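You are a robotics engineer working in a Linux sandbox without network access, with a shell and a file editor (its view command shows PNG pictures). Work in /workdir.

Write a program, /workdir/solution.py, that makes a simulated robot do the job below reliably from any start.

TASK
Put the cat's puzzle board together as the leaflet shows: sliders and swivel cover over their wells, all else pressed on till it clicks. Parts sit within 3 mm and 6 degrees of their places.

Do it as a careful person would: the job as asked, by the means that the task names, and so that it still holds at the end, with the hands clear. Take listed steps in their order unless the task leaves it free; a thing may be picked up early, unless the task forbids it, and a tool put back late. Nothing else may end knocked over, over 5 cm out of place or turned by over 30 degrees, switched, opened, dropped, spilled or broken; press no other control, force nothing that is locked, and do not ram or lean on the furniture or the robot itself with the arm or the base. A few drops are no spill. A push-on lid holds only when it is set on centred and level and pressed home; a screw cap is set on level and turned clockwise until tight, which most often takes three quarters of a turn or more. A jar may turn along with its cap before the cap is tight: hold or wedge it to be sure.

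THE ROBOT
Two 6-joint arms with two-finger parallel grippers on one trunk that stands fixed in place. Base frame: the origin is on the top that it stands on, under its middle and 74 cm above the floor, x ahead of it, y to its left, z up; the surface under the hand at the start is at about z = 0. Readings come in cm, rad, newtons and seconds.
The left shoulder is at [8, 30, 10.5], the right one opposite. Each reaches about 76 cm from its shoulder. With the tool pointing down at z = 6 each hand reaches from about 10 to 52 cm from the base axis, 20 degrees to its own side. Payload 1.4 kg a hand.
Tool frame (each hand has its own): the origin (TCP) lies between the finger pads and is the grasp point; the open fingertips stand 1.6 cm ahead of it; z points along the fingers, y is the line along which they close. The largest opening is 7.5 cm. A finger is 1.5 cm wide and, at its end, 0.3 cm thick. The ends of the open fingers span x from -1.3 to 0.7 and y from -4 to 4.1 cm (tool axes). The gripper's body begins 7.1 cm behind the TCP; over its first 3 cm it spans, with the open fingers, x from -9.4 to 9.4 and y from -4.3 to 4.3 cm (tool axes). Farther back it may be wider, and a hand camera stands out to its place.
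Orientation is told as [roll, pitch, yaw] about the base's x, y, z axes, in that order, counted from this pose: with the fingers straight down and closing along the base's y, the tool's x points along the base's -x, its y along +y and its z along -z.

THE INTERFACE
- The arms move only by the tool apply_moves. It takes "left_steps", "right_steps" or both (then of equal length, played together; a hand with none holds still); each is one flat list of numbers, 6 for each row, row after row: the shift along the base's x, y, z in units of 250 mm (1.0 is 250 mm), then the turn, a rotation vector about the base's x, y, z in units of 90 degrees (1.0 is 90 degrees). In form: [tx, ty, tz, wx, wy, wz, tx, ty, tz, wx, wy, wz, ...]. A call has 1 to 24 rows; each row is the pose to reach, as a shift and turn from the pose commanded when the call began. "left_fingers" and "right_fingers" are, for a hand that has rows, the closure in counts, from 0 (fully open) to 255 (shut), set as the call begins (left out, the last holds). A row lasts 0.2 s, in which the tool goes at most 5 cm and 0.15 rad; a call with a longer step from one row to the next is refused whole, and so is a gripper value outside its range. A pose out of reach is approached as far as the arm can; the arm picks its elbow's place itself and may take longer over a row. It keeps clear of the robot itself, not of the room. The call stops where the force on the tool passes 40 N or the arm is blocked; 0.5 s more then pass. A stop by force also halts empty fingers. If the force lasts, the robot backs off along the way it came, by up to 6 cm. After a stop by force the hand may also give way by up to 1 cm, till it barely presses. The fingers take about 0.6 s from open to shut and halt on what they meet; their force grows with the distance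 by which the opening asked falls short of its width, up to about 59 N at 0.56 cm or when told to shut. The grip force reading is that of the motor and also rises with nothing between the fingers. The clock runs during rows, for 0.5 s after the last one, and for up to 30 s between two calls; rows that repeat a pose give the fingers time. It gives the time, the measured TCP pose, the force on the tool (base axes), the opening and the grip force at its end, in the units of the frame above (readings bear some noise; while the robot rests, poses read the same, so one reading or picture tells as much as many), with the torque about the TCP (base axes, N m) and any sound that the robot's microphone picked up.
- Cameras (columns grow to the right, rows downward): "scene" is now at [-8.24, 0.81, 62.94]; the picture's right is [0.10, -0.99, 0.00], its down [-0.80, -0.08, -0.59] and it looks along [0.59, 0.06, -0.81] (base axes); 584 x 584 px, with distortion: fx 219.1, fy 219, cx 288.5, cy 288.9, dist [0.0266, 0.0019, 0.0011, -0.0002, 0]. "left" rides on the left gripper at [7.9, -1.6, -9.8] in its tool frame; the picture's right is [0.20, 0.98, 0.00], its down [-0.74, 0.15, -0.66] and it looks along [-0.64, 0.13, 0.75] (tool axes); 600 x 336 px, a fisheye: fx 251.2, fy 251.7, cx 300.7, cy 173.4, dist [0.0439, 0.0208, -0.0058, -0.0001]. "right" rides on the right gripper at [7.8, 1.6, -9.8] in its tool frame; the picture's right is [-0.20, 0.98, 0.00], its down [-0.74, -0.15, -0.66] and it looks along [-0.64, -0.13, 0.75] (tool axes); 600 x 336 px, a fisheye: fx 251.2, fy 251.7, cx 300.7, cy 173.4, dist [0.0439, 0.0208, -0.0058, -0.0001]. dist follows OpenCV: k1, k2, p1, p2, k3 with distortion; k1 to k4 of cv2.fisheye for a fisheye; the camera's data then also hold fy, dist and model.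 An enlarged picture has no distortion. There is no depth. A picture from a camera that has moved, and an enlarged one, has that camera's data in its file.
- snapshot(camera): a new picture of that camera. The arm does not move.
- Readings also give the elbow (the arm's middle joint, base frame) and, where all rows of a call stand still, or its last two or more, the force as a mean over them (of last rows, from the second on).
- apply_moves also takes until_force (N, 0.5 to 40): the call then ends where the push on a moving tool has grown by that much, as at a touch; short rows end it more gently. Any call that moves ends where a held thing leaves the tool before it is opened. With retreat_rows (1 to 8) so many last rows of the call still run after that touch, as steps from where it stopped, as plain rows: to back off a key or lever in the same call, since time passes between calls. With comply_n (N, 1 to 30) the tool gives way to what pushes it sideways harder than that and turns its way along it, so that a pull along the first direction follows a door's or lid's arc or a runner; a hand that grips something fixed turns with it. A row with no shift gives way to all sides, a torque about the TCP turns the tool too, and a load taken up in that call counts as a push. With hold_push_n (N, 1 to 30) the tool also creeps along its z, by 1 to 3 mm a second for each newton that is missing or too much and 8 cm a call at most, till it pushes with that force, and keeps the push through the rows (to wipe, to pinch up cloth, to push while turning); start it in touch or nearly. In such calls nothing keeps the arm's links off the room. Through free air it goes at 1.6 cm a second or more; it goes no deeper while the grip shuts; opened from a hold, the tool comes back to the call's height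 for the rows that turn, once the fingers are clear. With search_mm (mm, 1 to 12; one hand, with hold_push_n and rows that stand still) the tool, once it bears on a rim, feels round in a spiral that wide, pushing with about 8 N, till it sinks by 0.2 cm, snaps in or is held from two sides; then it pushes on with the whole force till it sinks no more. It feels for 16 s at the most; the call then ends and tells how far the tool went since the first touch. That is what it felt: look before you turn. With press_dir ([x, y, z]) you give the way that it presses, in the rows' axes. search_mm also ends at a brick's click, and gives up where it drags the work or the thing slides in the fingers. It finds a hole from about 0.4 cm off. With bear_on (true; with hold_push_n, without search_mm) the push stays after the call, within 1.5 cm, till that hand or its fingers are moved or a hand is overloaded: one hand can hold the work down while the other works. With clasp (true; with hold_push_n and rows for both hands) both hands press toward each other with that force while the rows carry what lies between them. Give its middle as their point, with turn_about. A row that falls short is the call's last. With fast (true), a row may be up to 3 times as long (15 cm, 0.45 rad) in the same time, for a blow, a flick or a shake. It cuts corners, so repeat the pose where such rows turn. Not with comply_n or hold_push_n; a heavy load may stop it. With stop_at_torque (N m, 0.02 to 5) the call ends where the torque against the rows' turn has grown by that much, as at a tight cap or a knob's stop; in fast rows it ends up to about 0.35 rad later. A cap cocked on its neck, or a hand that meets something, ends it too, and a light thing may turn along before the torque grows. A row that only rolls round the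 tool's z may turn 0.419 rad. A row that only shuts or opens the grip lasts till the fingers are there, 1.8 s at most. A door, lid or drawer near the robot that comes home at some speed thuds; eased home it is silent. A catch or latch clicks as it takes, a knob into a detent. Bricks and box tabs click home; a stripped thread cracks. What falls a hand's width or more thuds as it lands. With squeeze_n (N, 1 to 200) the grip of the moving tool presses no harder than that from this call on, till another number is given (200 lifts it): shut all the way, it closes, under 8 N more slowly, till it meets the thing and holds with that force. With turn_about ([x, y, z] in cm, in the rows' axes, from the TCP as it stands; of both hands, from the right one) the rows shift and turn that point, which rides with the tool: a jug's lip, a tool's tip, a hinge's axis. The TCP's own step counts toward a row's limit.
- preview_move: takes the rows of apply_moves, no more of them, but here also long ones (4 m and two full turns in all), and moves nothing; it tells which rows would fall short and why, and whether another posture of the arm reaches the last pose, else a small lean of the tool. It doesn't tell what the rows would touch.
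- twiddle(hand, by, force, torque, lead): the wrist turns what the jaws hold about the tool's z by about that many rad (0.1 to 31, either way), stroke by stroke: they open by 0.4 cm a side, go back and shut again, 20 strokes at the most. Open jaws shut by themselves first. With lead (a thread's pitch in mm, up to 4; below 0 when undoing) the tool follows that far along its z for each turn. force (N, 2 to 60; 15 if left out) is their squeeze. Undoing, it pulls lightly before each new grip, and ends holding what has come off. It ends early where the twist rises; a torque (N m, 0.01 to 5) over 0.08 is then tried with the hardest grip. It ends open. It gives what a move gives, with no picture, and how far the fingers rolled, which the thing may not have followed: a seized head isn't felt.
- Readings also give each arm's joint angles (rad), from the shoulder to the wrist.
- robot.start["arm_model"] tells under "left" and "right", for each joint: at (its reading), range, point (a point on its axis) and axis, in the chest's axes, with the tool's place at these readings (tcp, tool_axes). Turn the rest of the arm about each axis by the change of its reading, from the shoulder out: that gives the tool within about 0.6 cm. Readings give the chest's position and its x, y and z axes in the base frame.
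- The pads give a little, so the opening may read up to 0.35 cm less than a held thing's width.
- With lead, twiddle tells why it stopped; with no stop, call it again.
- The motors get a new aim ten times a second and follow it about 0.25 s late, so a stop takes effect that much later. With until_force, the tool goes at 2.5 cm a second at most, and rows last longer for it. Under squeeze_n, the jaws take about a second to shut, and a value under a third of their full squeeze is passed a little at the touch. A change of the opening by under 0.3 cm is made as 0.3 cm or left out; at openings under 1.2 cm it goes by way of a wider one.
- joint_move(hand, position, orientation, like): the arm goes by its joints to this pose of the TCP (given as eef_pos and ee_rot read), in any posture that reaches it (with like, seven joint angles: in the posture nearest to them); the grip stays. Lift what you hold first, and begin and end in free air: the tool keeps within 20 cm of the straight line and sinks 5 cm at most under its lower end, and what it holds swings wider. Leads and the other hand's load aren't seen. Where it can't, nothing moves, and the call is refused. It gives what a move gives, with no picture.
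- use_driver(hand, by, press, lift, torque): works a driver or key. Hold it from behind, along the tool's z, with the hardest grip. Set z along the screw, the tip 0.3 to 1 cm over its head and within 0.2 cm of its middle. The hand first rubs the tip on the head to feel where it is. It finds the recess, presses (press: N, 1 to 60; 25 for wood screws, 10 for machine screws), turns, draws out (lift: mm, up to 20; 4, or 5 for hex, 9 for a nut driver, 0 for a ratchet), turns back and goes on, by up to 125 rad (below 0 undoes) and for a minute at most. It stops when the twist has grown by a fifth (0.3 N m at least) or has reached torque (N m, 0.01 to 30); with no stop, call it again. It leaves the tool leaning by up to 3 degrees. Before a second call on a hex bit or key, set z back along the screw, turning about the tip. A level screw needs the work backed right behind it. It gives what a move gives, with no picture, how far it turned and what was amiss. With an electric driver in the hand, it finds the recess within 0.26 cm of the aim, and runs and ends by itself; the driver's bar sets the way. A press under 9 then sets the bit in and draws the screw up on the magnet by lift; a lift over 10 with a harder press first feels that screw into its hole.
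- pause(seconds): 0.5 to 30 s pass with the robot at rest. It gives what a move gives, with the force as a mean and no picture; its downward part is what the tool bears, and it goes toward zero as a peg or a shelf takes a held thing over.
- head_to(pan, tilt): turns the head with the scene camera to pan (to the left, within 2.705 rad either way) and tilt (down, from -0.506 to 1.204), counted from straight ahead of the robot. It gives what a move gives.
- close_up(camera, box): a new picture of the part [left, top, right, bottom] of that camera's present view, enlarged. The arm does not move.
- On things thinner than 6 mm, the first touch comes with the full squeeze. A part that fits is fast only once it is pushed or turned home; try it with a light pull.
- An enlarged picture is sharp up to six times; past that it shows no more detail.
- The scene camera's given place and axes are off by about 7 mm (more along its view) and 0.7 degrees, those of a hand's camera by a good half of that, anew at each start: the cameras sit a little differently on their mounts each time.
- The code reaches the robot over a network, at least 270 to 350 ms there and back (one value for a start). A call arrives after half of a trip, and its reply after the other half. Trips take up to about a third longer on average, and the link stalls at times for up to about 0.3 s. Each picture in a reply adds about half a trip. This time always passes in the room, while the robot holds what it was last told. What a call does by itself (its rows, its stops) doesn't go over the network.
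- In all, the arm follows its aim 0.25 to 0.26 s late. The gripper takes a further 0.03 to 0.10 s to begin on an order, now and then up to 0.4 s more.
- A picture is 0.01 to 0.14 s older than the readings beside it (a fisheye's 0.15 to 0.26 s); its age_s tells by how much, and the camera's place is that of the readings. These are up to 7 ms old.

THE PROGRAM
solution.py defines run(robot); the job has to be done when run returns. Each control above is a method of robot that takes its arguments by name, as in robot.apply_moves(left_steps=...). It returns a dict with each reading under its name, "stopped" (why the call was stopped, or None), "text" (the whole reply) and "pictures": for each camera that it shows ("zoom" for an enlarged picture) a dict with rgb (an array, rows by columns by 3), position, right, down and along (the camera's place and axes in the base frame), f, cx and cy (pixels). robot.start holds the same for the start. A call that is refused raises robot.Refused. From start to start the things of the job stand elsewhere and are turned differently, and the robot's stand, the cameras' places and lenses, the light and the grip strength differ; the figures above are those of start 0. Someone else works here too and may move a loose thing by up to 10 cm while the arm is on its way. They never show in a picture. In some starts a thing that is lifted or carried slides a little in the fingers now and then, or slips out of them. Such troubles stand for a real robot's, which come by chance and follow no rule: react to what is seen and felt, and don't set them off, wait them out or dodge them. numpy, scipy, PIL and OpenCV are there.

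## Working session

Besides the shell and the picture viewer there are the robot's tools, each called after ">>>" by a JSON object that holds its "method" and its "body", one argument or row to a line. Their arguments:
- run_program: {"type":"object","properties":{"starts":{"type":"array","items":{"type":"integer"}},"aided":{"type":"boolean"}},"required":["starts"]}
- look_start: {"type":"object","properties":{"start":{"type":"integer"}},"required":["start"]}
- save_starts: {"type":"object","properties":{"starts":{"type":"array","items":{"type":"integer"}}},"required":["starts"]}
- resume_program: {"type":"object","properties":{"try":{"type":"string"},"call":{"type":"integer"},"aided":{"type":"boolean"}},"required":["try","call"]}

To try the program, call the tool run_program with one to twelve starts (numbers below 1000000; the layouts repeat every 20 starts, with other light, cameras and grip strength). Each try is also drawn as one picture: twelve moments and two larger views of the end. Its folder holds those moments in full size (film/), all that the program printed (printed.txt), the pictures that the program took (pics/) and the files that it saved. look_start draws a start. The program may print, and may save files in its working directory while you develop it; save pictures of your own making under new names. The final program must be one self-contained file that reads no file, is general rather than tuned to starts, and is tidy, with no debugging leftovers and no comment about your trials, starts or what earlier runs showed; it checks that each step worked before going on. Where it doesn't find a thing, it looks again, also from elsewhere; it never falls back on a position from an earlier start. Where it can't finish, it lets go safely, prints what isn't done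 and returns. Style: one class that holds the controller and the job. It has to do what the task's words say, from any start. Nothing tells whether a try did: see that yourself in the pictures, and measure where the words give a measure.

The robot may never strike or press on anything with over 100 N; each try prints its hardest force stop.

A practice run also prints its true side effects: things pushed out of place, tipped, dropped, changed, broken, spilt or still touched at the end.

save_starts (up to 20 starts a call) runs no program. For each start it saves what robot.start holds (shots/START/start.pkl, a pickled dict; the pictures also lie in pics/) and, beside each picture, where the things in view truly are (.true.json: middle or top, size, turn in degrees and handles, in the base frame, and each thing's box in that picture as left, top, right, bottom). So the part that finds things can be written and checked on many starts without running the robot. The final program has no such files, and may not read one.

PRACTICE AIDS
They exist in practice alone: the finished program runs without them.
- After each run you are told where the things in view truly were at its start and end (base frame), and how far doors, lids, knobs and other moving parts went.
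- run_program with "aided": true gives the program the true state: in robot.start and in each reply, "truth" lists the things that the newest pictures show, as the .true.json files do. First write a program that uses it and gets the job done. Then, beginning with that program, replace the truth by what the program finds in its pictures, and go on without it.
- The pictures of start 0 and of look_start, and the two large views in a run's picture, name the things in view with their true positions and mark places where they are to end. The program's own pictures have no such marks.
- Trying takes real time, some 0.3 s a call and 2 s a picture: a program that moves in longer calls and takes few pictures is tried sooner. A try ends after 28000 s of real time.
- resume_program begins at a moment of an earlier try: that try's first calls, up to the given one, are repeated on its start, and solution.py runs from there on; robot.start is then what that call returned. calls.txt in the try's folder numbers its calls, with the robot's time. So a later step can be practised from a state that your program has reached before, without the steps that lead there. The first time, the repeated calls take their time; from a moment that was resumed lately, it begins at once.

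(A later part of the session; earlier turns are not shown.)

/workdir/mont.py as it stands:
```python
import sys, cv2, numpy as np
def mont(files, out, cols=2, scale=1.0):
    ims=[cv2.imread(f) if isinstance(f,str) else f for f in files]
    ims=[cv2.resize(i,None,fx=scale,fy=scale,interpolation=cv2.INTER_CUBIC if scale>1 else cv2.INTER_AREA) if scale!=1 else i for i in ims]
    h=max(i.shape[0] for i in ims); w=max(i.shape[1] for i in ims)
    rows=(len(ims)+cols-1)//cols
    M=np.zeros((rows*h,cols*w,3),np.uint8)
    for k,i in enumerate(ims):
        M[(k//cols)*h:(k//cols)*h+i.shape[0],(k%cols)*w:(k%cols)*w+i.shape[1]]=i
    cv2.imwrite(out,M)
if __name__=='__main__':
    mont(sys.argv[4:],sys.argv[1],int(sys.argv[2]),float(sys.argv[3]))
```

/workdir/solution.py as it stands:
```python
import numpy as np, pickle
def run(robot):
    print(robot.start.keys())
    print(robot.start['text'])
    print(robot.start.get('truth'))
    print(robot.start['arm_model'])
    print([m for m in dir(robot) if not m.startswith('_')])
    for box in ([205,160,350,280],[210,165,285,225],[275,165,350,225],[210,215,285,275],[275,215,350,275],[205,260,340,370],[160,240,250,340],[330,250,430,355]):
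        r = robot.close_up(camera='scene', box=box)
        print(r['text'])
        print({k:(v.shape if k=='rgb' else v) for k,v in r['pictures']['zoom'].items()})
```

View /workdir/v/a.png

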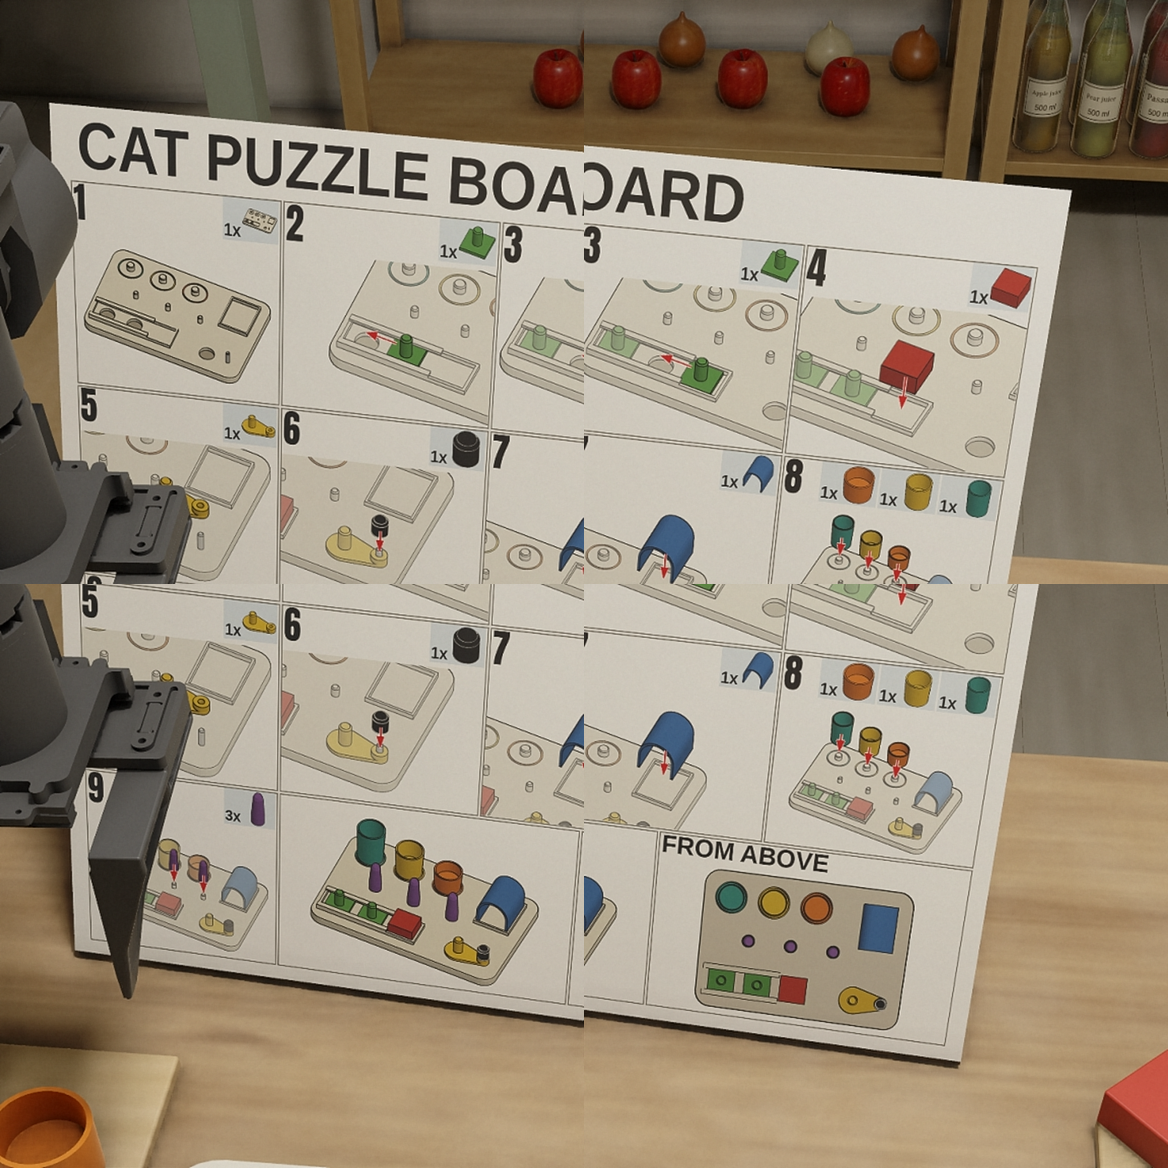

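View /workdir/v/b.png

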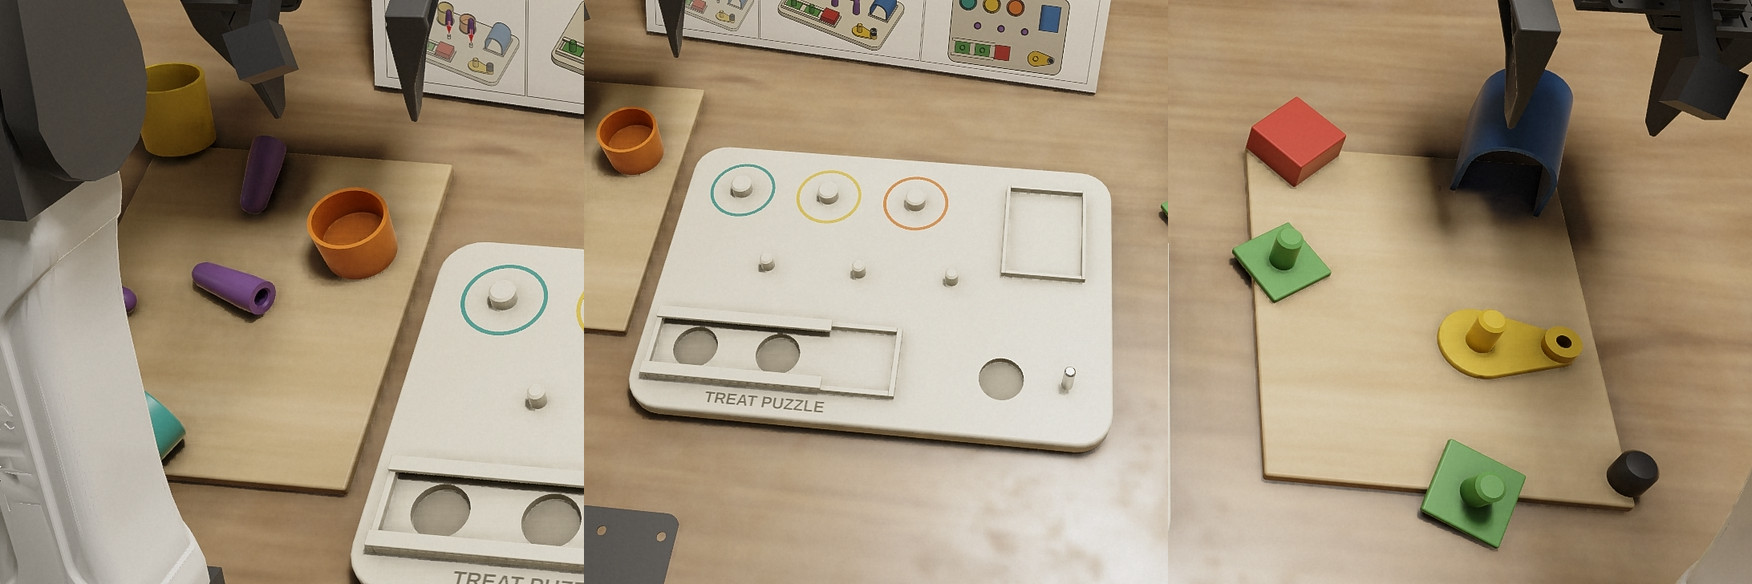

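```bash
cd /workdir; cat > survey.py <<'EOF'
import json, pickle, numpy as np, collections
D=collections.defaultdict(list)
for s in range(20):
    T={}
    t=json.load(open(f'shots/{s}/pics/000_scene.true.json'))['things']
    st=pickle.load(open(f'shots/{s}/start.pkl','rb'))
    for th in t: D[th['name']].append((s,th))
    print(s, st['left_eef_pos'], st['right_eef_pos'], st['head pan, tilt'], st['pictures']['scene']['position'], len(t))
for n in D:
    print(n, D[n][0][1]['size'], set(tuple(t['size']) for s,t in D[n]))
    print('   ', '; '.join(f"{s}:({t['centre'][0]},{t['centre'][1]},{t['centre'][2]}) y{t['yaw']:.0f} t{t['tilt']}" for s,t in D[n]))
EOF
python3 survey.py
python3 - <<'EOF'
import cv2,sys
sys.path.insert(0,'/workdir')
from mont import mont
ims=[cv2.imread(f'/workdir/shots/{s}/pics/000_scene.png')[150:400,130:460] for s in range(20)]
mont(ims,'/workdir/v/a.png',5,1.15)
EOF
```

```text
0 [39.87, 29.79, 13.11] [39.81, -29.78, 13.1] [0.105, 0.941] [-8.24  0.81 62.94] 16
1 [39.86, 29.76, 13.13] [39.81, -29.8, 13.09] [0.093, 0.972] [-8.44  0.7  62.7 ] 15
2 [39.89, 29.79, 13.13] [39.86, -29.79, 13.08] [0.099, 1.086] [-9.24  0.68 61.88] 16
3 [39.83, 29.81, 13.24] [39.95, -29.77, 13.03] [-0.079, 0.925] [-8.12 -0.62 63.07] 16
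4 [23.71, 49.63, 13.3] [39.77, -29.79, 13.15] [0.124, 0.944] [-8.28  0.95 62.91] 15
5 [39.78, 29.77, 13.16] [39.94, -29.77, 13.07] [-0.066, 0.948] [-8.25 -0.52 62.9 ] 16
6 [39.91, 29.76, 11.97] [39.7, -29.81, 13.19] [-0.073, 0.967] [-8.39 -0.56 62.74] 16
7 [39.95, 29.79, 12.01] [39.69, -29.82, 13.2] [0.187, 1.007] [-8.78  1.37 62.43] 16
8 [21.45, 51.19, 12.33] [39.74, -29.8, 13.11] [0.215, 1.049] [-9.1   1.51 62.14] 15
9 [39.84, 29.81, 13.25] [39.91, -29.79, 13.06] [0.105, 0.841] [-7.64  0.87 63.75] 16
10 [39.91, 29.77, 11.6] [39.77, -29.79, 13.11] [-0.12, 1.035] [-8.89 -0.86 62.23] 16
11 [39.71, 29.79, 13.18] [39.89, -29.82, 13.06] [-0.073, 0.944] [-8.24 -0.57 62.92] 16
12 [39.87, 29.76, 13.2] [39.75, -29.77, 13.11] [-0.098, 0.976] [-8.46 -0.75 62.68] 16
13 [39.9, 29.78, 12.18] [40.0, -29.83, 13.0] [-0.091, 0.93] [-8.16 -0.72 63.03] 16
14 [39.79, 29.81, 13.17] [39.86, -29.76, 13.09] [0.045, 1.023] [-8.76  0.32 62.32] 15
15 [39.87, 29.8, 12.12] [39.82, -29.76, 13.09] [0.007, 0.974] [-8.410e+00  6.000e-02  6.269e+01] 16
16 [39.69, 29.8, 13.13] [39.89, -29.85, 13.06] [-0.049, 0.881] [-7.83 -0.41 63.42] 16
17 [39.72, 29.81, 13.27] [39.68, -29.76, 13.13] [0.009, 1.08] [-8.93  0.07 61.46] 16
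18 [39.84, 29.77, 13.11] [39.81, -29.79, 13.05] [-0.138, 1.023] [-8.82 -1.   62.33] 16
19 [39.88, 29.78, 12.86] [39.95, -29.78, 13.02] [0.04, 0.846] [-7.63  0.34 63.7 ] 16
cat puzzle base [34.0, 23.0, 4.0] {(34.0, 23.0, 4.0)}
    0:(27.6,8.8,2.0) y-90 t0; 1:(28.8,8.3,2.0) y-91 t0; 2:(26.7,2.9,2.0) y-90 t0; 3:(36.8,-6.8,2.0) y-92 t0; 4:(39.8,6.7,2.0) y-90 t0; 5:(35.2,-7.7,2.0) y-89 t0; 6:(34.9,3.2,2.0) y-90 t0; 7:(28.1,12.3,2.0) y-87 t0; 8:(33.5,10.4,2.0) y-88 t0; 9:(37.3,6.7,2.0) y-95 t0; 10:(31.8,-2.9,2.0) y-94 t0; 11:(39.2,-2.6,2.0) y-96 t0; 12:(32.4,-3.2,2.0) y-90 t0; 13:(29.9,-4.7,2.0) y-88 t0; 14:(29.8,0.4,2.0) y-88 t0; 15:(33.2,1.6,2.0) y-93 t0; 16:(35.0,-3.0,2.0) y-90 t0; 17:(38.0,2.9,2.0) y-86 t0; 18:(29.1,-8.9,2.0) y-92 t0; 19:(32.1,2.9,2.0) y-93 t0
green slider [4.4, 4.4, 3.0] {(4.4, 4.4, 3.0)}
    0:(36.3,-15.2,2.3) y124 t0; 0:(21.5,-24.7,2.2) y-24 t17; 1:(46.6,-14.7,2.3) y167 t0; 1:(37.6,-19.5,2.3) y-18 t0; 2:(20.5,-22.5,2.3) y-90 t0; 2:(28.5,-22.5,2.3) y-90 t0; 3:(30.5,-32.5,2.3) y-90 t0; 3:(38.5,-32.5,2.3) y-90 t0; 4:(30.5,-17.5,2.3) y-90 t0; 4:(38.5,-17.5,2.3) y-90 t0; 5:(30.5,-32.5,2.3) y-90 t0; 5:(38.5,-32.5,2.3) y-90 t0; 6:(40.3,-27.8,2.3) y180 t0; 6:(33.9,-29.0,2.3) y-173 t0; 7:(25.5,-12.5,2.3) y-90 t0; 7:(33.5,-12.5,2.3) y-90 t0; 8:(29.6,-28.7,2.3) y172 t0; 8:(39.4,-13.9,2.3) y-92 t0; 9:(28.0,-24.1,2.3) y-107 t0; 9:(38.5,-17.5,2.3) y-90 t0; 10:(25.5,-27.5,2.3) y-90 t0; 10:(36.8,-29.1,2.3) y-157 t0; 11:(30.5,-27.5,2.3) y-90 t0; 11:(40.1,-25.2,2.3) y89 t0; 12:(25.5,-27.5,2.3) y-90 t0; 12:(33.5,-27.5,2.3) y-90 t0; 13:(20.8,-37.2,2.1) y-30 t12; 13:(33.5,-27.5,2.3) y-90 t0; 14:(20.5,-22.5,2.3) y-90 t0; 14:(28.5,-22.5,2.3) y-90 t0; 15:(30.5,-22.5,2.3) y-90 t0; 15:(38.5,-22.5,2.3) y-90 t0; 16:(30.5,-27.5,2.3) y-90 t0; 16:(38.5,-27.5,2.3) y-90 t0; 17:(30.5,-22.5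,2.3) y-90 t0; 17:(38.5,-22.5,2.3) y-90 t0; 18:(25.5,-32.5,2.3) y-90 t0; 18:(33.5,-32.5,2.3) y-90 t0; 19:(30.5,-22.5,2.3) y-90 t0; 19:(38.5,-22.5,2.3) y-90 t0
yellow swivel cover [7.9, 4.5, 3.0] {(7.9, 4.5, 3.0)}
    0:(31.5,-28.0,2.3) y-90 t0; 1:(36.4,-31.7,2.3) y135 t0; 2:(21.4,-30.3,2.3) y162 t0; 3:(28.8,-39.6,2.3) y-174 t0; 4:(34.5,-35.2,2.1) y-115 t9; 5:(35.6,-41.1,2.3) y-23 t0; 6:(27.6,-39.6,2.1) y-78 t10; 7:(32.2,-24.9,2.3) y-45 t0; 8:(37.0,-26.8,2.3) y99 t0; 9:(36.5,-28.0,2.3) y-90 t0; 10:(31.5,-38.0,2.3) y-90 t0; 11:(30.1,-42.7,2.3) y157 t0; 12:(26.2,-42.6,2.3) y-156 t0; 13:(31.8,-41.2,2.3) y-160 t0; 14:(26.5,-33.0,2.3) y-90 t0; 15:(27.6,-39.9,2.0) y-141 t12; 16:(37.3,-40.4,2.3) y-71 t0; 17:(37.6,-33.1,2.3) y82 t0; 18:(42.4,-34.7,2.3) y169 t0; 19:(38.3,-38.0,2.3) y-173 t0
teal treat pot [4.6, 4.8, 6.0] {(4.6, 4.8, 6.0)}
    0:(22.2,39.8,3.0) y-148 t91; 1:(11.4,43.3,2.3) y15 t88; 2:(29.0,27.5,3.8) y-90 t0; 3:(39.0,17.5,3.8) y-90 t0; 4:(24.2,44.6,2.3) y-177 t88; 5:(40.2,21.6,3.0) y49 t89; 6:(36.6,31.4,3.0) y163 t89; 7:(38.7,39.8,3.0) y152 t89; 8:(39.0,37.5,3.8) y-90 t0; 9:(37.8,36.6,3.0) y-40 t89; 10:(34.3,23.1,3.8) y-92 t0; 11:(38.5,31.3,3.0) y135 t89; 12:(33.6,27.1,3.0) y86 t89; 13:(40.3,38.2,2.9) y93 t72; 15:(39.8,28.5,3.8) y-90 t0; 16:(53.8,49.9,2.2) y-93 t88; 17:(41.1,34.5,3.0) y31 t89; 18:(34.0,17.5,3.8) y-90 t0; 19:(42.6,29.5,3.0) y-58 t89
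yellow treat pot [4.6, 4.8, 4.7] {(4.6, 4.8, 4.7)}
    0:(47.0,46.1,2.9) y-52 t20; 1:(36.1,39.1,3.2) y-168 t0; 2:(21.2,43.8,2.9) y44 t18; 3:(28.8,32.3,3.2) y98 t0; 4:(31.0,32.5,3.2) y-90 t0; 5:(39.8,30.0,3.2) y-122 t0; 6:(25.7,32.8,2.9) y5 t17; 7:(26.0,37.5,3.2) y-90 t0; 8:(30.7,40.7,3.2) y95 t0; 9:(25.8,36.6,2.9) y-145 t17; 10:(26.3,23.4,3.2) y-92 t0; 11:(27.1,26.9,3.2) y0 t0; 12:(26.0,22.5,3.2) y-90 t0; 13:(20.8,29.0,2.9) y52 t18; 14:(27.7,42.2,3.2) y164 t0; 15:(31.8,28.4,3.2) y-90 t0; 16:(25.6,26.8,2.8) y137 t16; 17:(30.1,30.6,3.2) y-113 t0; 18:(41.4,25.0,3.2) y177 t0; 19:(31.0,27.5,3.2) y-90 t0
orange treat pot [4.6, 4.8, 3.4] {(4.6, 4.8, 3.4)}
    0:(38.2,31.3,2.5) y75 t0; 1:(45.7,27.4,2.3) y-86 t19; 2:(39.4,33.7,2.5) y-179 t0; 3:(37.7,32.1,2.5) y-151 t0; 4:(42.7,48.4,2.3) y168 t18; 5:(29.8,33.7,2.2) y48 t16; 6:(50.2,42.0,2.5) y76 t1; 7:(32.2,49.3,2.5) y-115 t0; 8:(50.7,50.6,2.5) y-50 t0; 9:(47.0,32.5,2.5) y-90 t0; 10:(21.9,32.7,2.3) y-14 t20; 11:(51.9,24.5,2.3) y-90 t20; 12:(45.8,19.7,2.5) y88 t0; 13:(36.8,19.5,2.5) y-96 t0; 14:(40.4,25.3,2.5) y-146 t0; 15:(49.1,31.9,2.5) y-160 t0; 16:(48.8,18.7,2.5) y152 t0; 17:(43.5,25.5,2.5) y-52 t0; 18:(46.6,11.5,2.2) y145 t15; 19:(40.3,42.1,2.5) y-175 t0
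purple peg [2.1, 2.1, 5.2] {(2.1, 2.1, 5.2)}
    0:(33.1,46.0,1.7) y-34 t94; 0:(42.8,39.1,1.7) y-94 t94; 0:(34.3,38.1,1.7) y-12 t94; 1:(50.4,42.1,0.9) y158 t94; 1:(30.2,46.1,1.8) y-19 t94; 2:(38.7,40.2,1.7) y76 t94; 2:(28.1,38.0,1.7) y110 t94; 2:(22.7,33.9,1.7) y-44 t94; 3:(45.4,24.6,1.7) y44 t94; 3:(28.4,22.3,1.7) y-124 t94; 3:(45.4,30.6,1.7) y95 t94; 4:(34.6,44.7,1.7) y-161 t94; 4:(50.5,39.7,1.8) y166 t94; 4:(42.5,30.7,1.8) y-58 t94; 5:(41.0,14.6,1.7) y43 t94; 5:(48.3,23.3,1.8) y-163 t94; 5:(25.8,21.8,1.4) y-156 t79; 6:(46.4,29.9,1.7) y-83 t94; 6:(40.9,38.3,1.7) y1 t94; 6:(34.1,38.0,1.7) y102 t94; 7:(45.3,43.8,1.7) y-115 t94; 7:(22.8,46.8,1.7) y-104 t94; 7:(39.2,50.8,1.7) y-109 t94; 8:(32.5,56.3,1.0) y-92 t94; 8:(43.9,56.2,1.0) y-102 t94; 8:(35.8,44.6,1.7) y170 t94; 9:(54.7,37.0,1.0) y-176 t94; 9:(35.0,46.4,1.7) y-17 t94; 9:(42.9,46.2,1.7) y174 t95; 10:(39.9,19.8,1.7) y-170 t94; 10:(45.5,23.7,1.7) y-100 t94; 10:(31.3,35.5,1.8) y-162 t94; 11:(47.1,37.9,1.6) y129 t77; 11:(52.6,33.0,1.3) y-24 t108; 11:(38.8,36.6,1.7) y-153 t93; 12:(44.0,36.0,1.7) y158 t95; 12:(38.4,34.0,1.8) y-99 t94; 12:(32.7,37.0,1.7) y-159 t95; 13:(33.4,34.4,1.7) y92 t94; 13:(37.6,30.4,1.7) y98 t94; 13:(42.8,27.6,1.8) y-90 t94; 14:(31.3,20.5,1.0) y-124 t94; 14:(29.4,33.3,1.8) y-152 t94; 14:(36.1,40.1,1.8) y-87 t94; 15:(40.2,44.2,1.5) y50 t113; 15:(47.8,37.3,1.7) y-79 t94; 15:(21.6,36.6,1.0) y1 t94; 16:(25.9,36.6,0.9) y-152 t94; 16:(32.1,34.3,1.7) y47 t94; 16:(42.5,45.6,1.0) y66 t94; 17:(46.9,41.1,1.7) y-48 t94; 17:(39.2,41.9,1.7) y163 t94; 17:(29.2,41.1,1.7) y-140 t94; 18:(36.2,24.8,1.7) y-45 t94; 18:(24.7,33.5,1.4) y48 t111; 18:(27.8,34.7,1.2) y159 t103; 19:(56.1,19.2,1.0) y-19 t94; 19:(44.1,36.9,1.8) y26 t94; 19:(49.5,36.7,1.7) y-104 t95
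red stop block [4.4, 4.4, 2.2] {(4.4, 4.4, 2.2)}
    0:(45.5,-16.5,1.9) y-136 t0; 1:(46.9,-26.6,1.9) y101 t0; 2:(36.0,-21.1,1.9) y31 t0; 3:(47.0,-32.5,1.9) y-90 t0; 4:(49.3,-22.7,1.9) y154 t0; 5:(50.3,-31.4,1.9) y51 t0; 6:(51.3,-17.7,1.7) y140 t18; 7:(46.3,-9.7,1.9) y-132 t16; 8:(50.4,-15.8,1.9) y-157 t0; 9:(44.6,-19.8,1.9) y167 t0; 10:(24.2,-44.7,1.7) y163 t13; 11:(47.0,-27.5,1.9) y-90 t0; 12:(40.7,-28.0,1.9) y85 t0; 13:(43.3,-29.9,1.9) y160 t0; 14:(37.3,-24.5,1.9) y56 t0; 15:(45.5,-21.6,1.9) y100 t0; 16:(46.2,-25.2,1.9) y48 t0; 17:(44.7,-23.5,1.9) y20 t0; 18:(23.9,-47.2,1.9) y-66 t0; 19:(49.8,-26.1,1.9) y-112 t0
blue tunnel [5.6, 7.5, 5.4] {(5.6, 7.5, 5.4)}
    0:(45.9,-30.3,3.5) y71 t0; 1:(24.1,-34.1,3.2) y134 t7; 2:(38.2,-31.6,3.5) y-70 t0; 3:(50.2,-43.5,3.5) y-82 t0; 4:(44.8,-31.4,3.5) y-112 t0; 5:(49.9,-43.0,3.5) y38 t0; 6:(37.2,-38.7,3.1) y102 t9; 7:(44.9,-23.9,3.5) y47 t0; 8:(50.4,-28.9,3.1) y160 t9; 9:(51.7,-28.2,3.1) y-5 t9; 10:(42.5,-40.6,3.5) y-60 t0; 11:(51.4,-43.4,3.2) y-125 t7; 12:(46.3,-37.3,3.1) y151 t9; 13:(44.8,-40.5,3.5) y-137 t0; 14:(36.2,-39.6,3.1) y-64 t9; 15:(40.4,-39.4,3.1) y-62 t9; 16:(46.6,-44.5,3.4) y3 t11; 17:(47.6,-37.6,3.1) y79 t9; 18:(38.1,-46.0,3.5) y-135 t0; 19:(47.5,-34.5,3.5) y5 t0
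black pin cap [2.1, 2.1, 2.0] {(2.1, 2.1, 2.0)}
    0:(23.6,-33.3,1.8) y-69 t0; 1:(21.3,-24.8,1.0) y89 t0; 2:(19.9,-38.0,1.8) y-73 t0; 3:(39.2,-25.3,1.2) y88 t134; 4:(31.8,-25.2,1.8) y-77 t0; 5:(43.9,-34.4,1.8) y179 t0; 6:(25.8,-30.6,1.0) y82 t90; 7:(24.6,-28.0,1.8) y-111 t0; 8:(42.2,-29.1,1.8) y21 t0; 9:(41.1,-35.5,1.0) y180 t90; 10:(26.3,-34.5,1.8) y-174 t0; 11:(30.2,-35.2,1.8) y-93 t0; 12:(26.5,-36.1,1.8) y-37 t0; 13:(21.9,-44.9,1.0) y0 t90; 14:(36.0,-31.4,1.8) y104 t0; 15:(42.8,-27.6,1.8) y166 t0; 16:(28.7,-44.8,1.0) y178 t90; 17:(31.0,-35.2,1.8) y119 t0; 18:(23.6,-37.8,1.8) y12 t0; 19:(29.7,-30.4,1.8) y-136 t0
slider board [20.0, 24.0, 0.8] {(20.0, 24.0, 0.8)}
    0:(34.0,-23.5,0.4) y-90 t0; 1:(36.3,-23.8,0.4) y-90 t0; 2:(29.0,-28.5,0.4) y-90 t0; 3:(39.0,-38.5,0.4) y-90 t0; 4:(39.0,-23.5,0.4) y-90 t0; 5:(39.0,-38.5,0.4) y-90 t0; 6:(39.0,-28.5,0.4) y-90 t0; 7:(34.0,-18.5,0.4) y-90 t0; 8:(39.7,-19.9,0.4) y-92 t0; 9:(39.0,-23.5,0.4) y-90 t0; 10:(34.0,-33.5,0.4) y-90 t0; 11:(39.0,-33.5,0.4) y-90 t0; 12:(34.0,-33.5,0.4) y-90 t0; 13:(34.0,-33.5,0.4) y-90 t0; 14:(29.0,-28.5,0.4) y-90 t0; 15:(39.0,-28.5,0.4) y-90 t0; 16:(39.0,-33.5,0.4) y-90 t0; 17:(39.0,-28.5,0.4) y-90 t0; 18:(34.0,-38.5,0.4) y-90 t0; 19:(39.0,-28.5,0.4) y-90 t0
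treat pot board [20.0, 24.0, 0.8] {(20.0, 24.0, 0.8)}
    0:(34.0,37.5,0.4) y-90 t0; 1:(34.0,37.5,0.4) y-90 t0; 2:(29.0,32.5,0.4) y-90 t0; 3:(39.0,22.5,0.4) y-90 t0; 4:(39.0,37.5,0.4) y-90 t0; 5:(39.0,22.5,0.4) y-90 t0; 6:(39.0,32.5,0.4) y-90 t0; 7:(34.0,42.5,0.4) y-90 t0; 8:(39.0,42.5,0.4) y-90 t0; 9:(39.0,37.5,0.4) y-90 t0; 10:(34.5,28.1,0.4) y-92 t0; 11:(39.0,27.5,0.4) y-90 t0; 12:(34.0,27.5,0.4) y-90 t0; 13:(34.0,27.5,0.4) y-90 t0; 14:(29.0,32.5,0.4) y-90 t0; 15:(39.8,33.5,0.4) y-90 t0; 16:(39.0,27.5,0.4) y-90 t0; 17:(39.0,32.5,0.4) y-90 t0; 18:(34.0,22.5,0.4) y-90 t0; 19:(39.0,32.5,0.4) y-90 t0
cat puzzle leaflet [42.0, 19.3, 26.5] {(42.0, 19.3, 26.5)}
    0:(60.5,13.0,13.3) y-95 t0; 1:(61.1,7.5,13.3) y-90 t0; 2:(57.1,-1.9,13.3) y-89 t0; 3:(66.9,-9.9,13.3) y-88 t0; 5:(66.0,-4.7,13.3) y-87 t0; 6:(66.5,1.4,13.3) y-87 t0; 7:(60.7,9.2,13.3) y-90 t0; 9:(66.3,-2.1,13.3) y-89 t0; 10:(60.6,-5.5,13.3) y-92 t0; 11:(66.6,-2.7,13.3) y-92 t0; 12:(61.2,-4.7,13.3) y-92 t0; 13:(61.9,-2.0,13.3) y-90 t0; 14:(57.0,-1.6,13.3) y-91 t0; 15:(67.7,2.0,13.3) y-90 t0; 16:(65.4,-0.5,13.3) y-88 t0; 17:(66.9,5.5,13.3) y-90 t0; 18:(61.2,-7.0,13.3) y-89 t0; 19:(66.6,2.3,13.3) y-93 t0
```

View /workdir/v/a.png

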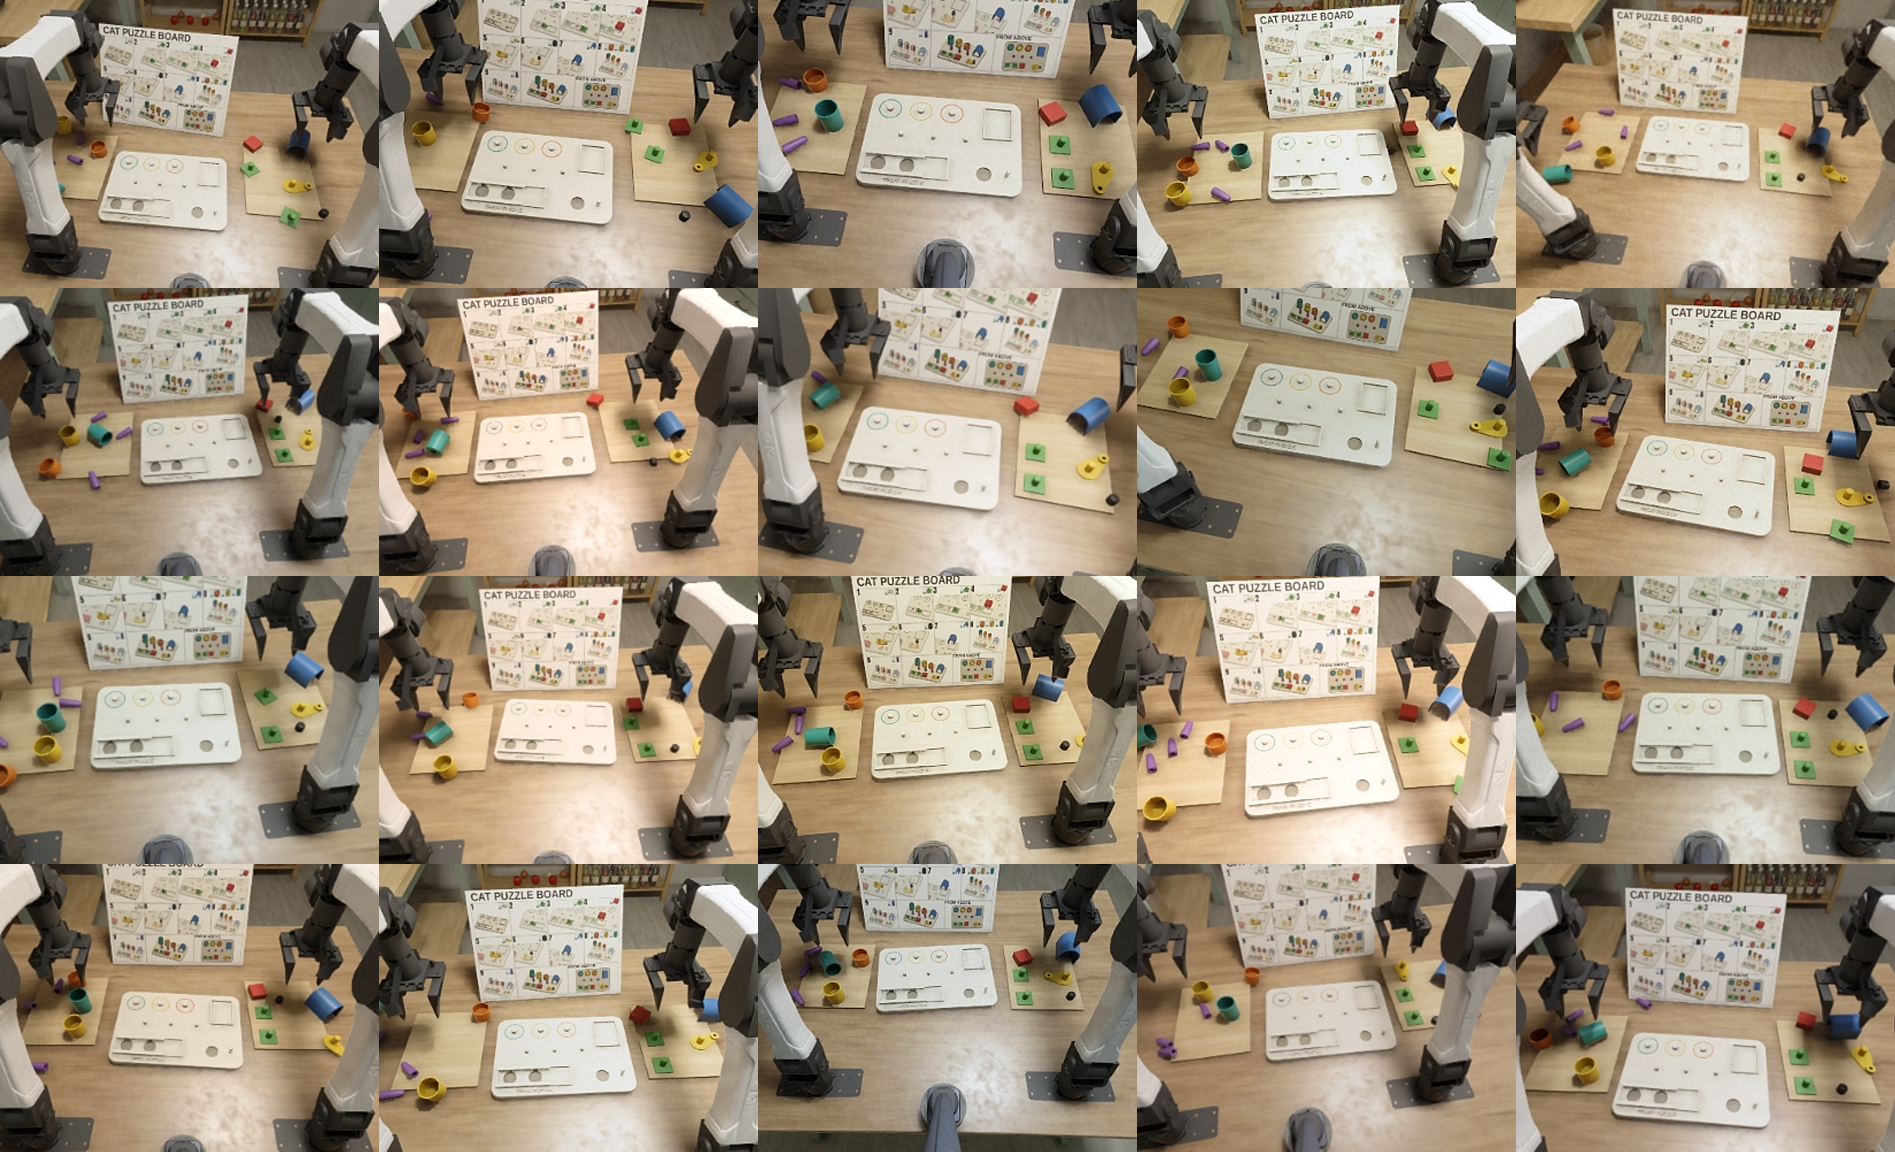

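```bash
cd /workdir; cat > kin.py <<'EOF'
import numpy as np
from scipy.spatial.transform import Rotation as Rot
DOWN=np.diag([-1.,1.,-1.])
def rotv(v): return Rot.from_rotvec(v).as_matrix()
def logr(R): return Rot.from_matrix(R).as_rotvec()
def pose(R=np.eye(3),p=(0,0,0)):
    T=np.eye(4);T[:3,:3]=R;T[:3,3]=p;return T
def inv(T): return pose(T[:3,:3].T,-T[:3,:3].T@T[:3,3])
def read_pose(r,h): return pose(Rot.from_euler('xyz',r[h+'_ee_rot']).as_matrix()@DOWN,r[h+'_eef_pos'])
def rx(a): return rotv([np.radians(a),0,0])
def ry(a): return rotv([0,np.radians(a),0])
def rz(a): return rotv([0,0,np.radians(a)])
J=[0,1,3,4,5,6]
class Arm:
    def __init__(s,start,h):
        m=start['arm_model'][h]; c=np.array(start['chest position'])
        s.at=np.array(m['at'])[J]; s.rng=np.array(m['range'])[J]; s.pt=np.array(m['point'])[J]+c
        s.ax=np.array(m['axis'])[J]; s.ax/=np.linalg.norm(s.ax,axis=1)[:,None]
        u,_,v=np.linalg.svd(np.array(m['tool_axes']).T)
        s.T0=pose(u@v,np.array(m['tcp'])+c)
    def chain(s,q):
        T=np.eye(4);P=[];A=[]
        for i in range(6):
            P.append(T[:3,:3]@s.pt[i]+T[:3,3]);A.append(T[:3,:3]@s.ax[i])
            R=rotv(s.ax[i]*(q[i]-s.at[i]));T=T@pose(R,s.pt[i]-R@s.pt[i])
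        return T@s.T0,np.array(P),np.array(A)
    def fk(s,q): return s.chain(q)[0]
    def ik(s,T,q=None,it=60):
        q=(s.at if q is None else q).copy()
        for k in range(it):
            F,P,A=s.chain(q)
            e=np.r_[T[:3,3]-F[:3,3],20*logr(T[:3,:3]@F[:3,:3].T)]
            if np.linalg.norm(e)<0.01:break
            Jm=np.vstack([np.cross(A,F[:3,3]-P).T,20*A.T])
            d=Jm.T@np.linalg.solve(Jm@Jm.T+0.5*np.eye(6),e)
            d*=min(1,0.4/np.abs(d).max())
            q=np.clip(q+d,s.rng[:,0],s.rng[:,1])
        return q,np.linalg.norm(e)
def rows_to(T0,T1,step=3.0,astep=0.12,extra=0):
    dp=T1[:3,3]-T0[:3,3];w=logr(T1[:3,:3]@T0[:3,:3].T)
    n=int(max(1,np.ceil(max(np.linalg.norm(dp)/step,np.linalg.norm(w)/astep))))
    return [np.r_[dp*min(1,k/n)/25,w*min(1,k/n)/(np.pi/2)] for k in range(1,n+1+extra)]
EOF
cat > exp_head.py <<'EOF'
import pickle, time
class X:
    def __init__(s,robot):
        s.robot=robot;s.r=robot.start;s.arm={h:Arm(robot.start,h) for h in('left','right')}
        s.cmd={h:read_pose(s.r,h) for h in s.arm};s.log=[]
    def rec(s,tag,r):
        s.log.append((tag,{k:v for k,v in r.items() if k!='pictures'},{k:{a:b for a,b in v.items() if a!='rgb'} for k,v in r.get('pictures',{}).items()}))
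        pickle.dump(s.log,open('log.pkl','wb'))
        return r
    def go(s,h,T,step=3.0,astep=0.12,extra=0,tag='',**kw):
        while True:
            rows=rows_to(s.cmd[h],T,step,astep,extra)
            part=rows[:24]
            t=time.time()
            r=s.robot.apply_moves(**{h+'_steps':[float(x) for x in np.ravel(part)]},**kw)
            s.r=s.rec('go '+tag,r)
            l=part[-1];s.cmd[h]=pose(rotv(l[3:]*np.pi/2)@s.cmd[h][:3,:3],s.cmd[h][:3,3]+l[:3]*25)
            M=read_pose(r,h)
            print(tag,'t',r['t'],'err',np.round(M[:3,3]-s.cmd[h][:3,3],2),np.round(np.degrees(logr(M[:3,:3]@s.cmd[h][:3,:3].T)),1),'F',r[h+'_force'],'w',r[h+'_gripper_width'],r['stopped'],list(r.get('pictures',{})),'%.1fs'%(time.time()-t))
            if len(rows)<=24 or r['stopped']:return r
    def zoom(s,cam,box,tag=''):
        return s.rec('zoom '+cam+' '+tag,s.robot.close_up(camera=cam,box=[int(b) for b in box]))
    def snap(s,cam,tag=''):
        return s.rec('snap '+cam+' '+tag,s.robot.snapshot(camera=cam))
    def scene_box(s,p,half):
        c=s.robot.start['pictures']['scene'];d=np.array(p)-c['position']
        u=c['cx']+c['f']*(d@c['right'])/(d@c['along']);v=c['cy']+c['f']*(d@c['down'])/(d@c['along'])
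        return [u-half,v-half,u+half,v+half]
EOF
cat > e1.py <<'EOF'
def run(robot):
    x=X(robot)
    r=x.go('right',pose(DOWN,[30,-10,22]));print(r['text'])
    for yaw in (0,90):
        x.go('right',pose(rz(yaw)@DOWN,[30,-10,22]))
        x.zoom('scene',x.scene_box([30,-10,29],65))
    # tool horizontal, pointing left, seen from side
    x.go('right',pose(rx(80)@rz(90)@DOWN,[30,0,22]))
    x.zoom('scene',x.scene_box([30,-8,22],65))
    x.go('right',pose(rx(80)@rz(90)@DOWN,[30,0,22]),right_fingers=255,extra=3)
    x.zoom('scene',x.scene_box([30,-8,22],65))
    x.go('right',pose(rx(80)@rz(90)@DOWN@rz(90),[30,0,22]))
    x.zoom('scene',x.scene_box([30,-8,22],65))
    r=x.go('right',pose(rx(80)@rz(90)@DOWN@rz(90),[30,0,22]),right_fingers=0,extra=3)
    x.zoom('scene',x.scene_box([30,-8,22],65))
    print(r['text'])
    r=x.snap('right');print(r['text'])
    r=x.zoom('right',[150,60,450,300]);print(r['text'],{k:(v.shape if k=='rgb' else v) for k,v in r['pictures']['zoom'].items()})
    r=x.zoom('right',[450,20,550,120]);print(r['text'],{k:(v.shape if k=='rgb' else v) for k,v in r['pictures']['zoom'].items()})
EOF
cat kin.py exp_head.py e1.py > solution.py
python3 - <<'EOF'
import pickle,sys
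sys.path.insert(0,'/workdir')
from kin import *
np.set_printoptions(precision=2,suppress=True)
st=pickle.load(open('/workdir/shots/0/start.pkl','rb'))
a=Arm(st,'right')
print(a.T0, read_pose(st,'right'))
for T in [pose(DOWN,[30,-10,22]),pose(rz(90)@DOWN,[30,-10,22]),pose(rx(80)@rz(90)@DOWN,[30,0,22]),pose(rx(80)@rz(90)@DOWN@rz(90),[30,0,22])]:
    print(a.ik(T))
for s in range(0,20,3):
    st=pickle.load(open(f'/workdir/shots/{s}/start.pkl','rb'))
    print({c:[round(float(st['pictures'][c][k]),1) for k in('f','cx','cy')]+list(st['pictures'][c]['dist']) for c in ('scene','left')}, st['chest position'], st['arm_model']['left']['point'][0])
EOF
```

```text
[[ -1.     0.     0.    39.82]
 [  0.     1.     0.   -29.77]
 [ -0.     0.    -1.    13.09]
 [  0.     0.     0.     1.  ]] [[ -1.     0.     0.    39.81]
 [  0.     1.     0.   -29.78]
 [ -0.     0.    -1.    13.1 ]
 [  0.     0.     0.     1.  ]]
(array([0.61, 0.42, 0.86, 1.54, 1.57, 0.61]), np.float64(10.093117625272034))
(array([ 0.79,  0.39,  0.92,  1.54,  1.57, -0.78]), np.float64(9.350128779341743))
(array([ 0.54, -0.22,  2.22, -0.09,  0.57, -0.28]), np.float64(9.10423032018972e-05))
(array([ 0.45, -0.03,  2.22, -0.23,  0.48,  1.22]), np.float64(5.04211969788733e-05))
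{'scene': [219.1, 288.5, 288.9, np.float64(0.0266), np.float64(0.0019), np.float64(0.0011), np.float64(-0.0002), np.float64(0.0)], 'left': [251.2, 300.7, 173.4, np.float64(0.0439), np.float64(0.0208), np.float64(-0.0058), np.float64(-0.0001)]} [0.01, 0.0, 10.5] [6.0, 30.0, -4.09]
{'scene': [233.1, 288.5, 288.9, np.float64(0.0266), np.float64(0.0019), np.float64(0.0011), np.float64(-0.0002), np.float64(0.0)], 'left': [251.2, 300.7, 173.4, np.float64(0.0439), np.float64(0.0208), np.float64(-0.0058), np.float64(-0.0001)]} [0.0, 0.01, 10.51] [6.0, 30.0, -4.09]
{'scene': [215.1, 288.5, 288.9, np.float64(0.0266), np.float64(0.0019), np.float64(0.0011), np.float64(-0.0002), np.float64(0.0)], 'left': [251.2, 300.7, 173.4, np.float64(0.0439), np.float64(0.0208), np.float64(-0.0058), np.float64(-0.0001)]} [0.0, -0.01, 10.5] [6.0, 30.0, -4.09]
{'scene': [276.0, 288.5, 288.9, np.float64(0.0266), np.float64(0.0019), np.float64(0.0011), np.float64(-0.0002), np.float64(0.0)], 'left': [251.2, 300.7, 173.4, np.float64(0.0439), np.float64(0.0208), np.float64(-0.0058), np.float64(-0.0001)]} [-0.0, -0.0, 10.5] [6.0, 30.0, -4.09]
{'scene': [239.1, 288.5, 288.9, np.float64(0.0266), np.float64(0.0019), np.float64(0.0011), np.float64(-0.0002), np.float64(0.0)], 'left': [251.2, 300.7, 173.4, np.float64(0.0439), np.float64(0.0208), np.float64(-0.0058), np.float64(-0.0001)]} [-0.01, -0.0, 10.5] [6.0, 30.0, -4.09]
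{'scene': [238.5, 288.5, 288.9, np.float64(0.0266), np.float64(0.0019), np.float64(0.0011), np.float64(-0.0002), np.float64(0.0)], 'left': [251.2, 300.7, 173.4, np.float64(0.0439), np.float64(0.0208), np.float64(-0.0058), np.float64(-0.0001)]} [-0.0, -0.0, 10.48] [6.0, 30.0, -4.09]
{'scene': [226.1, 288.5, 288.9, np.float64(0.0266), np.float64(0.0019), np.float64(0.0011), np.float64(-0.0002), np.float64(0.0)], 'left': [251.2, 300.7, 173.4, np.float64(0.0439), np.float64(0.0208), np.float64(-0.0058), np.float64(-0.0001)]} [-0.02, 0.0, 10.51] [6.0, 30.0, -4.09]
```

```bash
cd /workdir; sed -i 's/\[30,-10,22\]/[30,-10,13]/g; s/\[30,-10,29\]/[30,-10,20]/' e1.py; cat kin.py exp_head.py e1.py > solution.py
```

```text
(no output)
```

>>> {"method": "run_program", "body": {
  "starts": [0]
}}

```text
start 0: the program ran to its end; ended at 22 s after 16 calls; force stops 0; side effects: none; picture: runs/003_start0/film.png
truly, at the start (base frame, cm): cat puzzle base middle [27.6, 8.8, 2.0], turned -90.0 degrees; green slider middle [36.3, -15.2, 2.3], turned 124.0 degrees; green slider middle [21.5, -24.7, 2.2], turned -24.0 degrees; yellow swivel cover middle [31.5, -28.0, 2.3], turned -90.0 degrees; teal treat pot middle [22.2, 39.8, 3.0], turned -148.0 degrees; yellow treat pot middle [47.0, 46.1, 2.9], turned -52.0 degrees; orange treat pot middle [38.2, 31.3, 2.5], turned 75.0 degrees; purple peg middle [33.1, 46.0, 1.7], turned -34.0 degrees; purple peg middle [42.8, 39.1, 1.7], turned -94.0 degrees; purple peg middle [34.3, 38.1, 1.7], turned -12.0 degrees; red stop block middle [45.5, -16.5, 1.9], turned -136.0 degrees; blue tunnel middle [45.9, -30.3, 3.5], turned 71.0 degrees; black pin cap middle [23.6, -33.3, 1.8], turned -69.0 degrees; slider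 board middle [34.0, -23.5, 0.4], turned -90.0 degrees; treat pot board middle [34.0, 37.5, 0.4], turned -90.0 degrees; cat puzzle leaflet middle [60.5, 13.0, 13.3], turned -95.0 degrees
truly, at the end (base frame, cm): cat puzzle base middle [27.6, 8.8, 2.0], turned -90.0 degrees; green slider middle [36.3, -15.2, 2.3], turned 124.0 degrees; green slider middle [21.5, -24.7, 2.2], turned -24.0 degrees; yellow swivel cover middle [31.5, -28.0, 2.3], turned -90.0 degrees; teal treat pot middle [22.2, 39.8, 3.0], turned -148.0 degrees; yellow treat pot middle [47.0, 46.1, 2.9], turned -52.0 degrees; orange treat pot middle [38.2, 31.3, 2.5], turned 75.0 degrees; purple peg middle [33.1, 46.0, 1.7], turned -34.0 degrees; purple peg middle [42.8, 39.1, 1.7], turned -94.0 degrees; purple peg middle [34.3, 38.1, 1.7], turned -12.0 degrees; red stop block middle [45.5, -16.5, 1.9], turned -136.0 degrees; blue tunnel middle [45.9, -30.3, 3.5], turned 71.0 degrees; black pin cap middle [23.6, -33.3, 1.8], turned -69.0 degrees; treat pot board middle [34.0, 37.5, 0.4], turned -90.0 degrees; cat puzzle leaflet middle [60.5, 13.0, 13.3], turned -95.0 degrees; slider board middle [34.0, -23.5, 0.4], turned -90.0 degrees
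9, 1.435, 1.567, 0.005]
left_elbow: [19.1, 29.9, 34.51]
right_eef_pos: [29.87, -9.93, 13.01]
right_ee_rot: [0.003, 0.002, 0.002]
right_force: [-2.8, -1.7, -1.6]
right_moment: [0.05, 0.0, 0.05]
right_gripper_width: 7.5
right_grasp_force: 0.0
right_joint angles: [0.614, 0.286, 0.0, 1.477, 1.377, 1.566, 0.613]
right_elbow: [13.71, -24.5, 35.82]
right joints allow a turn about the tool's z of: [1.396, -2.793]
chest position: [0.01, 0.0, 10.5]
chest axes: [[1.0, 0.0, 0.0], [0.0, 1.0, 0.0], [0.0, 0.0, 1.0]]
head pan, tilt: [0.105, 0.941]
 t 3.3 err [-0.13  0.08  0.01] [0.3 0.1 0.1] F [-2.3, -2.4, -1.7] w 7.5 None [] 0.8s
 t 7.4 err [-0.04 -0.03 -0.04] [-0.4  0.  -0.2] F [3.0, 2.9, 0.9] w 7.5 None [] 3.0s
 t 11.1 err [ 0.08 -0.   -0.03] [-0.2 -0.2 -0. ] F [2.6, 1.4, 2.5] w 7.5 None [] 2.7s
 t 13.8 err [ 0.    0.03 -0.03] [-0.2 -0.3 -0.1] F [0.2, 0.6, 0.4] w 0.0 None [] 1.9s
 t 17.9 err [0.04 0.02 0.02] [-0.1  0.  -0.2] F [-0.8, 0.6, 3.3] w 0.0 None [] 3.2s
 t 20.4 err [ 0.02 -0.    0.01] [-0.1 -0.1  0.1] F [-2.6, -0.1, 0.6] w 7.5 None [] 2.0s
t: 20.4
left_eef_pos: [39.87, 29.79, 13.11]
left_ee_rot: [-0.004, -0.004, 0.002]
left_force: [0.0, -0.1, 0.0]
left_mean force: [-0.05, -0.17, 0.0]
left_moment: [0.01, 0.01, -0.02]
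left_gripper_width: 7.5
left_grasp_force: 0.0
left_joint angles: [0.003, 0.435, 0.0, 1.269, 1.435, 1.567, 0.005]
left_elbow: [19.11, 30.0, 34.49]
right_eef_pos: [30.02, -0.0, 22.01]
right_ee_rot: [1.395, -0.002, 0.002]
right_force: [-2.6, -0.1, 0.6]
right_mean force: [-1.55, 0.29, -0.49]
right_moment: [-0.02, 0.01, -0.05]
right_gripper_width: 7.5
right_grasp_force: 0.1
right_joint angles: [0.447, -0.03, 0.0, 2.211, -0.218, 0.476, 1.216]
right_elbow: [7.09, -29.5, 36.89]
right joints allow a turn about the tool's z of: [0.698, -3.316]
chest position: [0.01, 0.0, 10.5]
chest axes: [[1.0, 0.0, 0.0], [0.0, 1.0, 0.0], [0.0, 0.0, 1.0]]
head pan, tilt: [0.105, 0.941]
taken
1.65 times; it has an f, cx and cy of its own {'position': array([22.17, -9.44, 25.27]), 'right': array([0.2011, 0.1709, 0.9645]), 'down': array([ 0.7399, -0.6717, -0.0353]), 'along': array([ 0.6419,  0.7209, -0.2616]), 'f': 415.1, 'cx': 301.5, 'cy': 284.7, 'age_s': 0.193, 'rgb': (600, 600, 3)}
2.51 times; it has an f, cx and cy of its own {'position': array([22.17, -9.44, 25.27]), 'right': array([0.2011, 0.1709, 0.9645]), 'down': array([ 0.7399, -0.6717, -0.0352]), 'along': array([ 0.6419,  0.7209, -0.2616]), 'f': 630.6, 'cx': -423.2, 'cy': 689.5, 'age_s': 0.184, 'rgb': (600, 600, 3)}
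```

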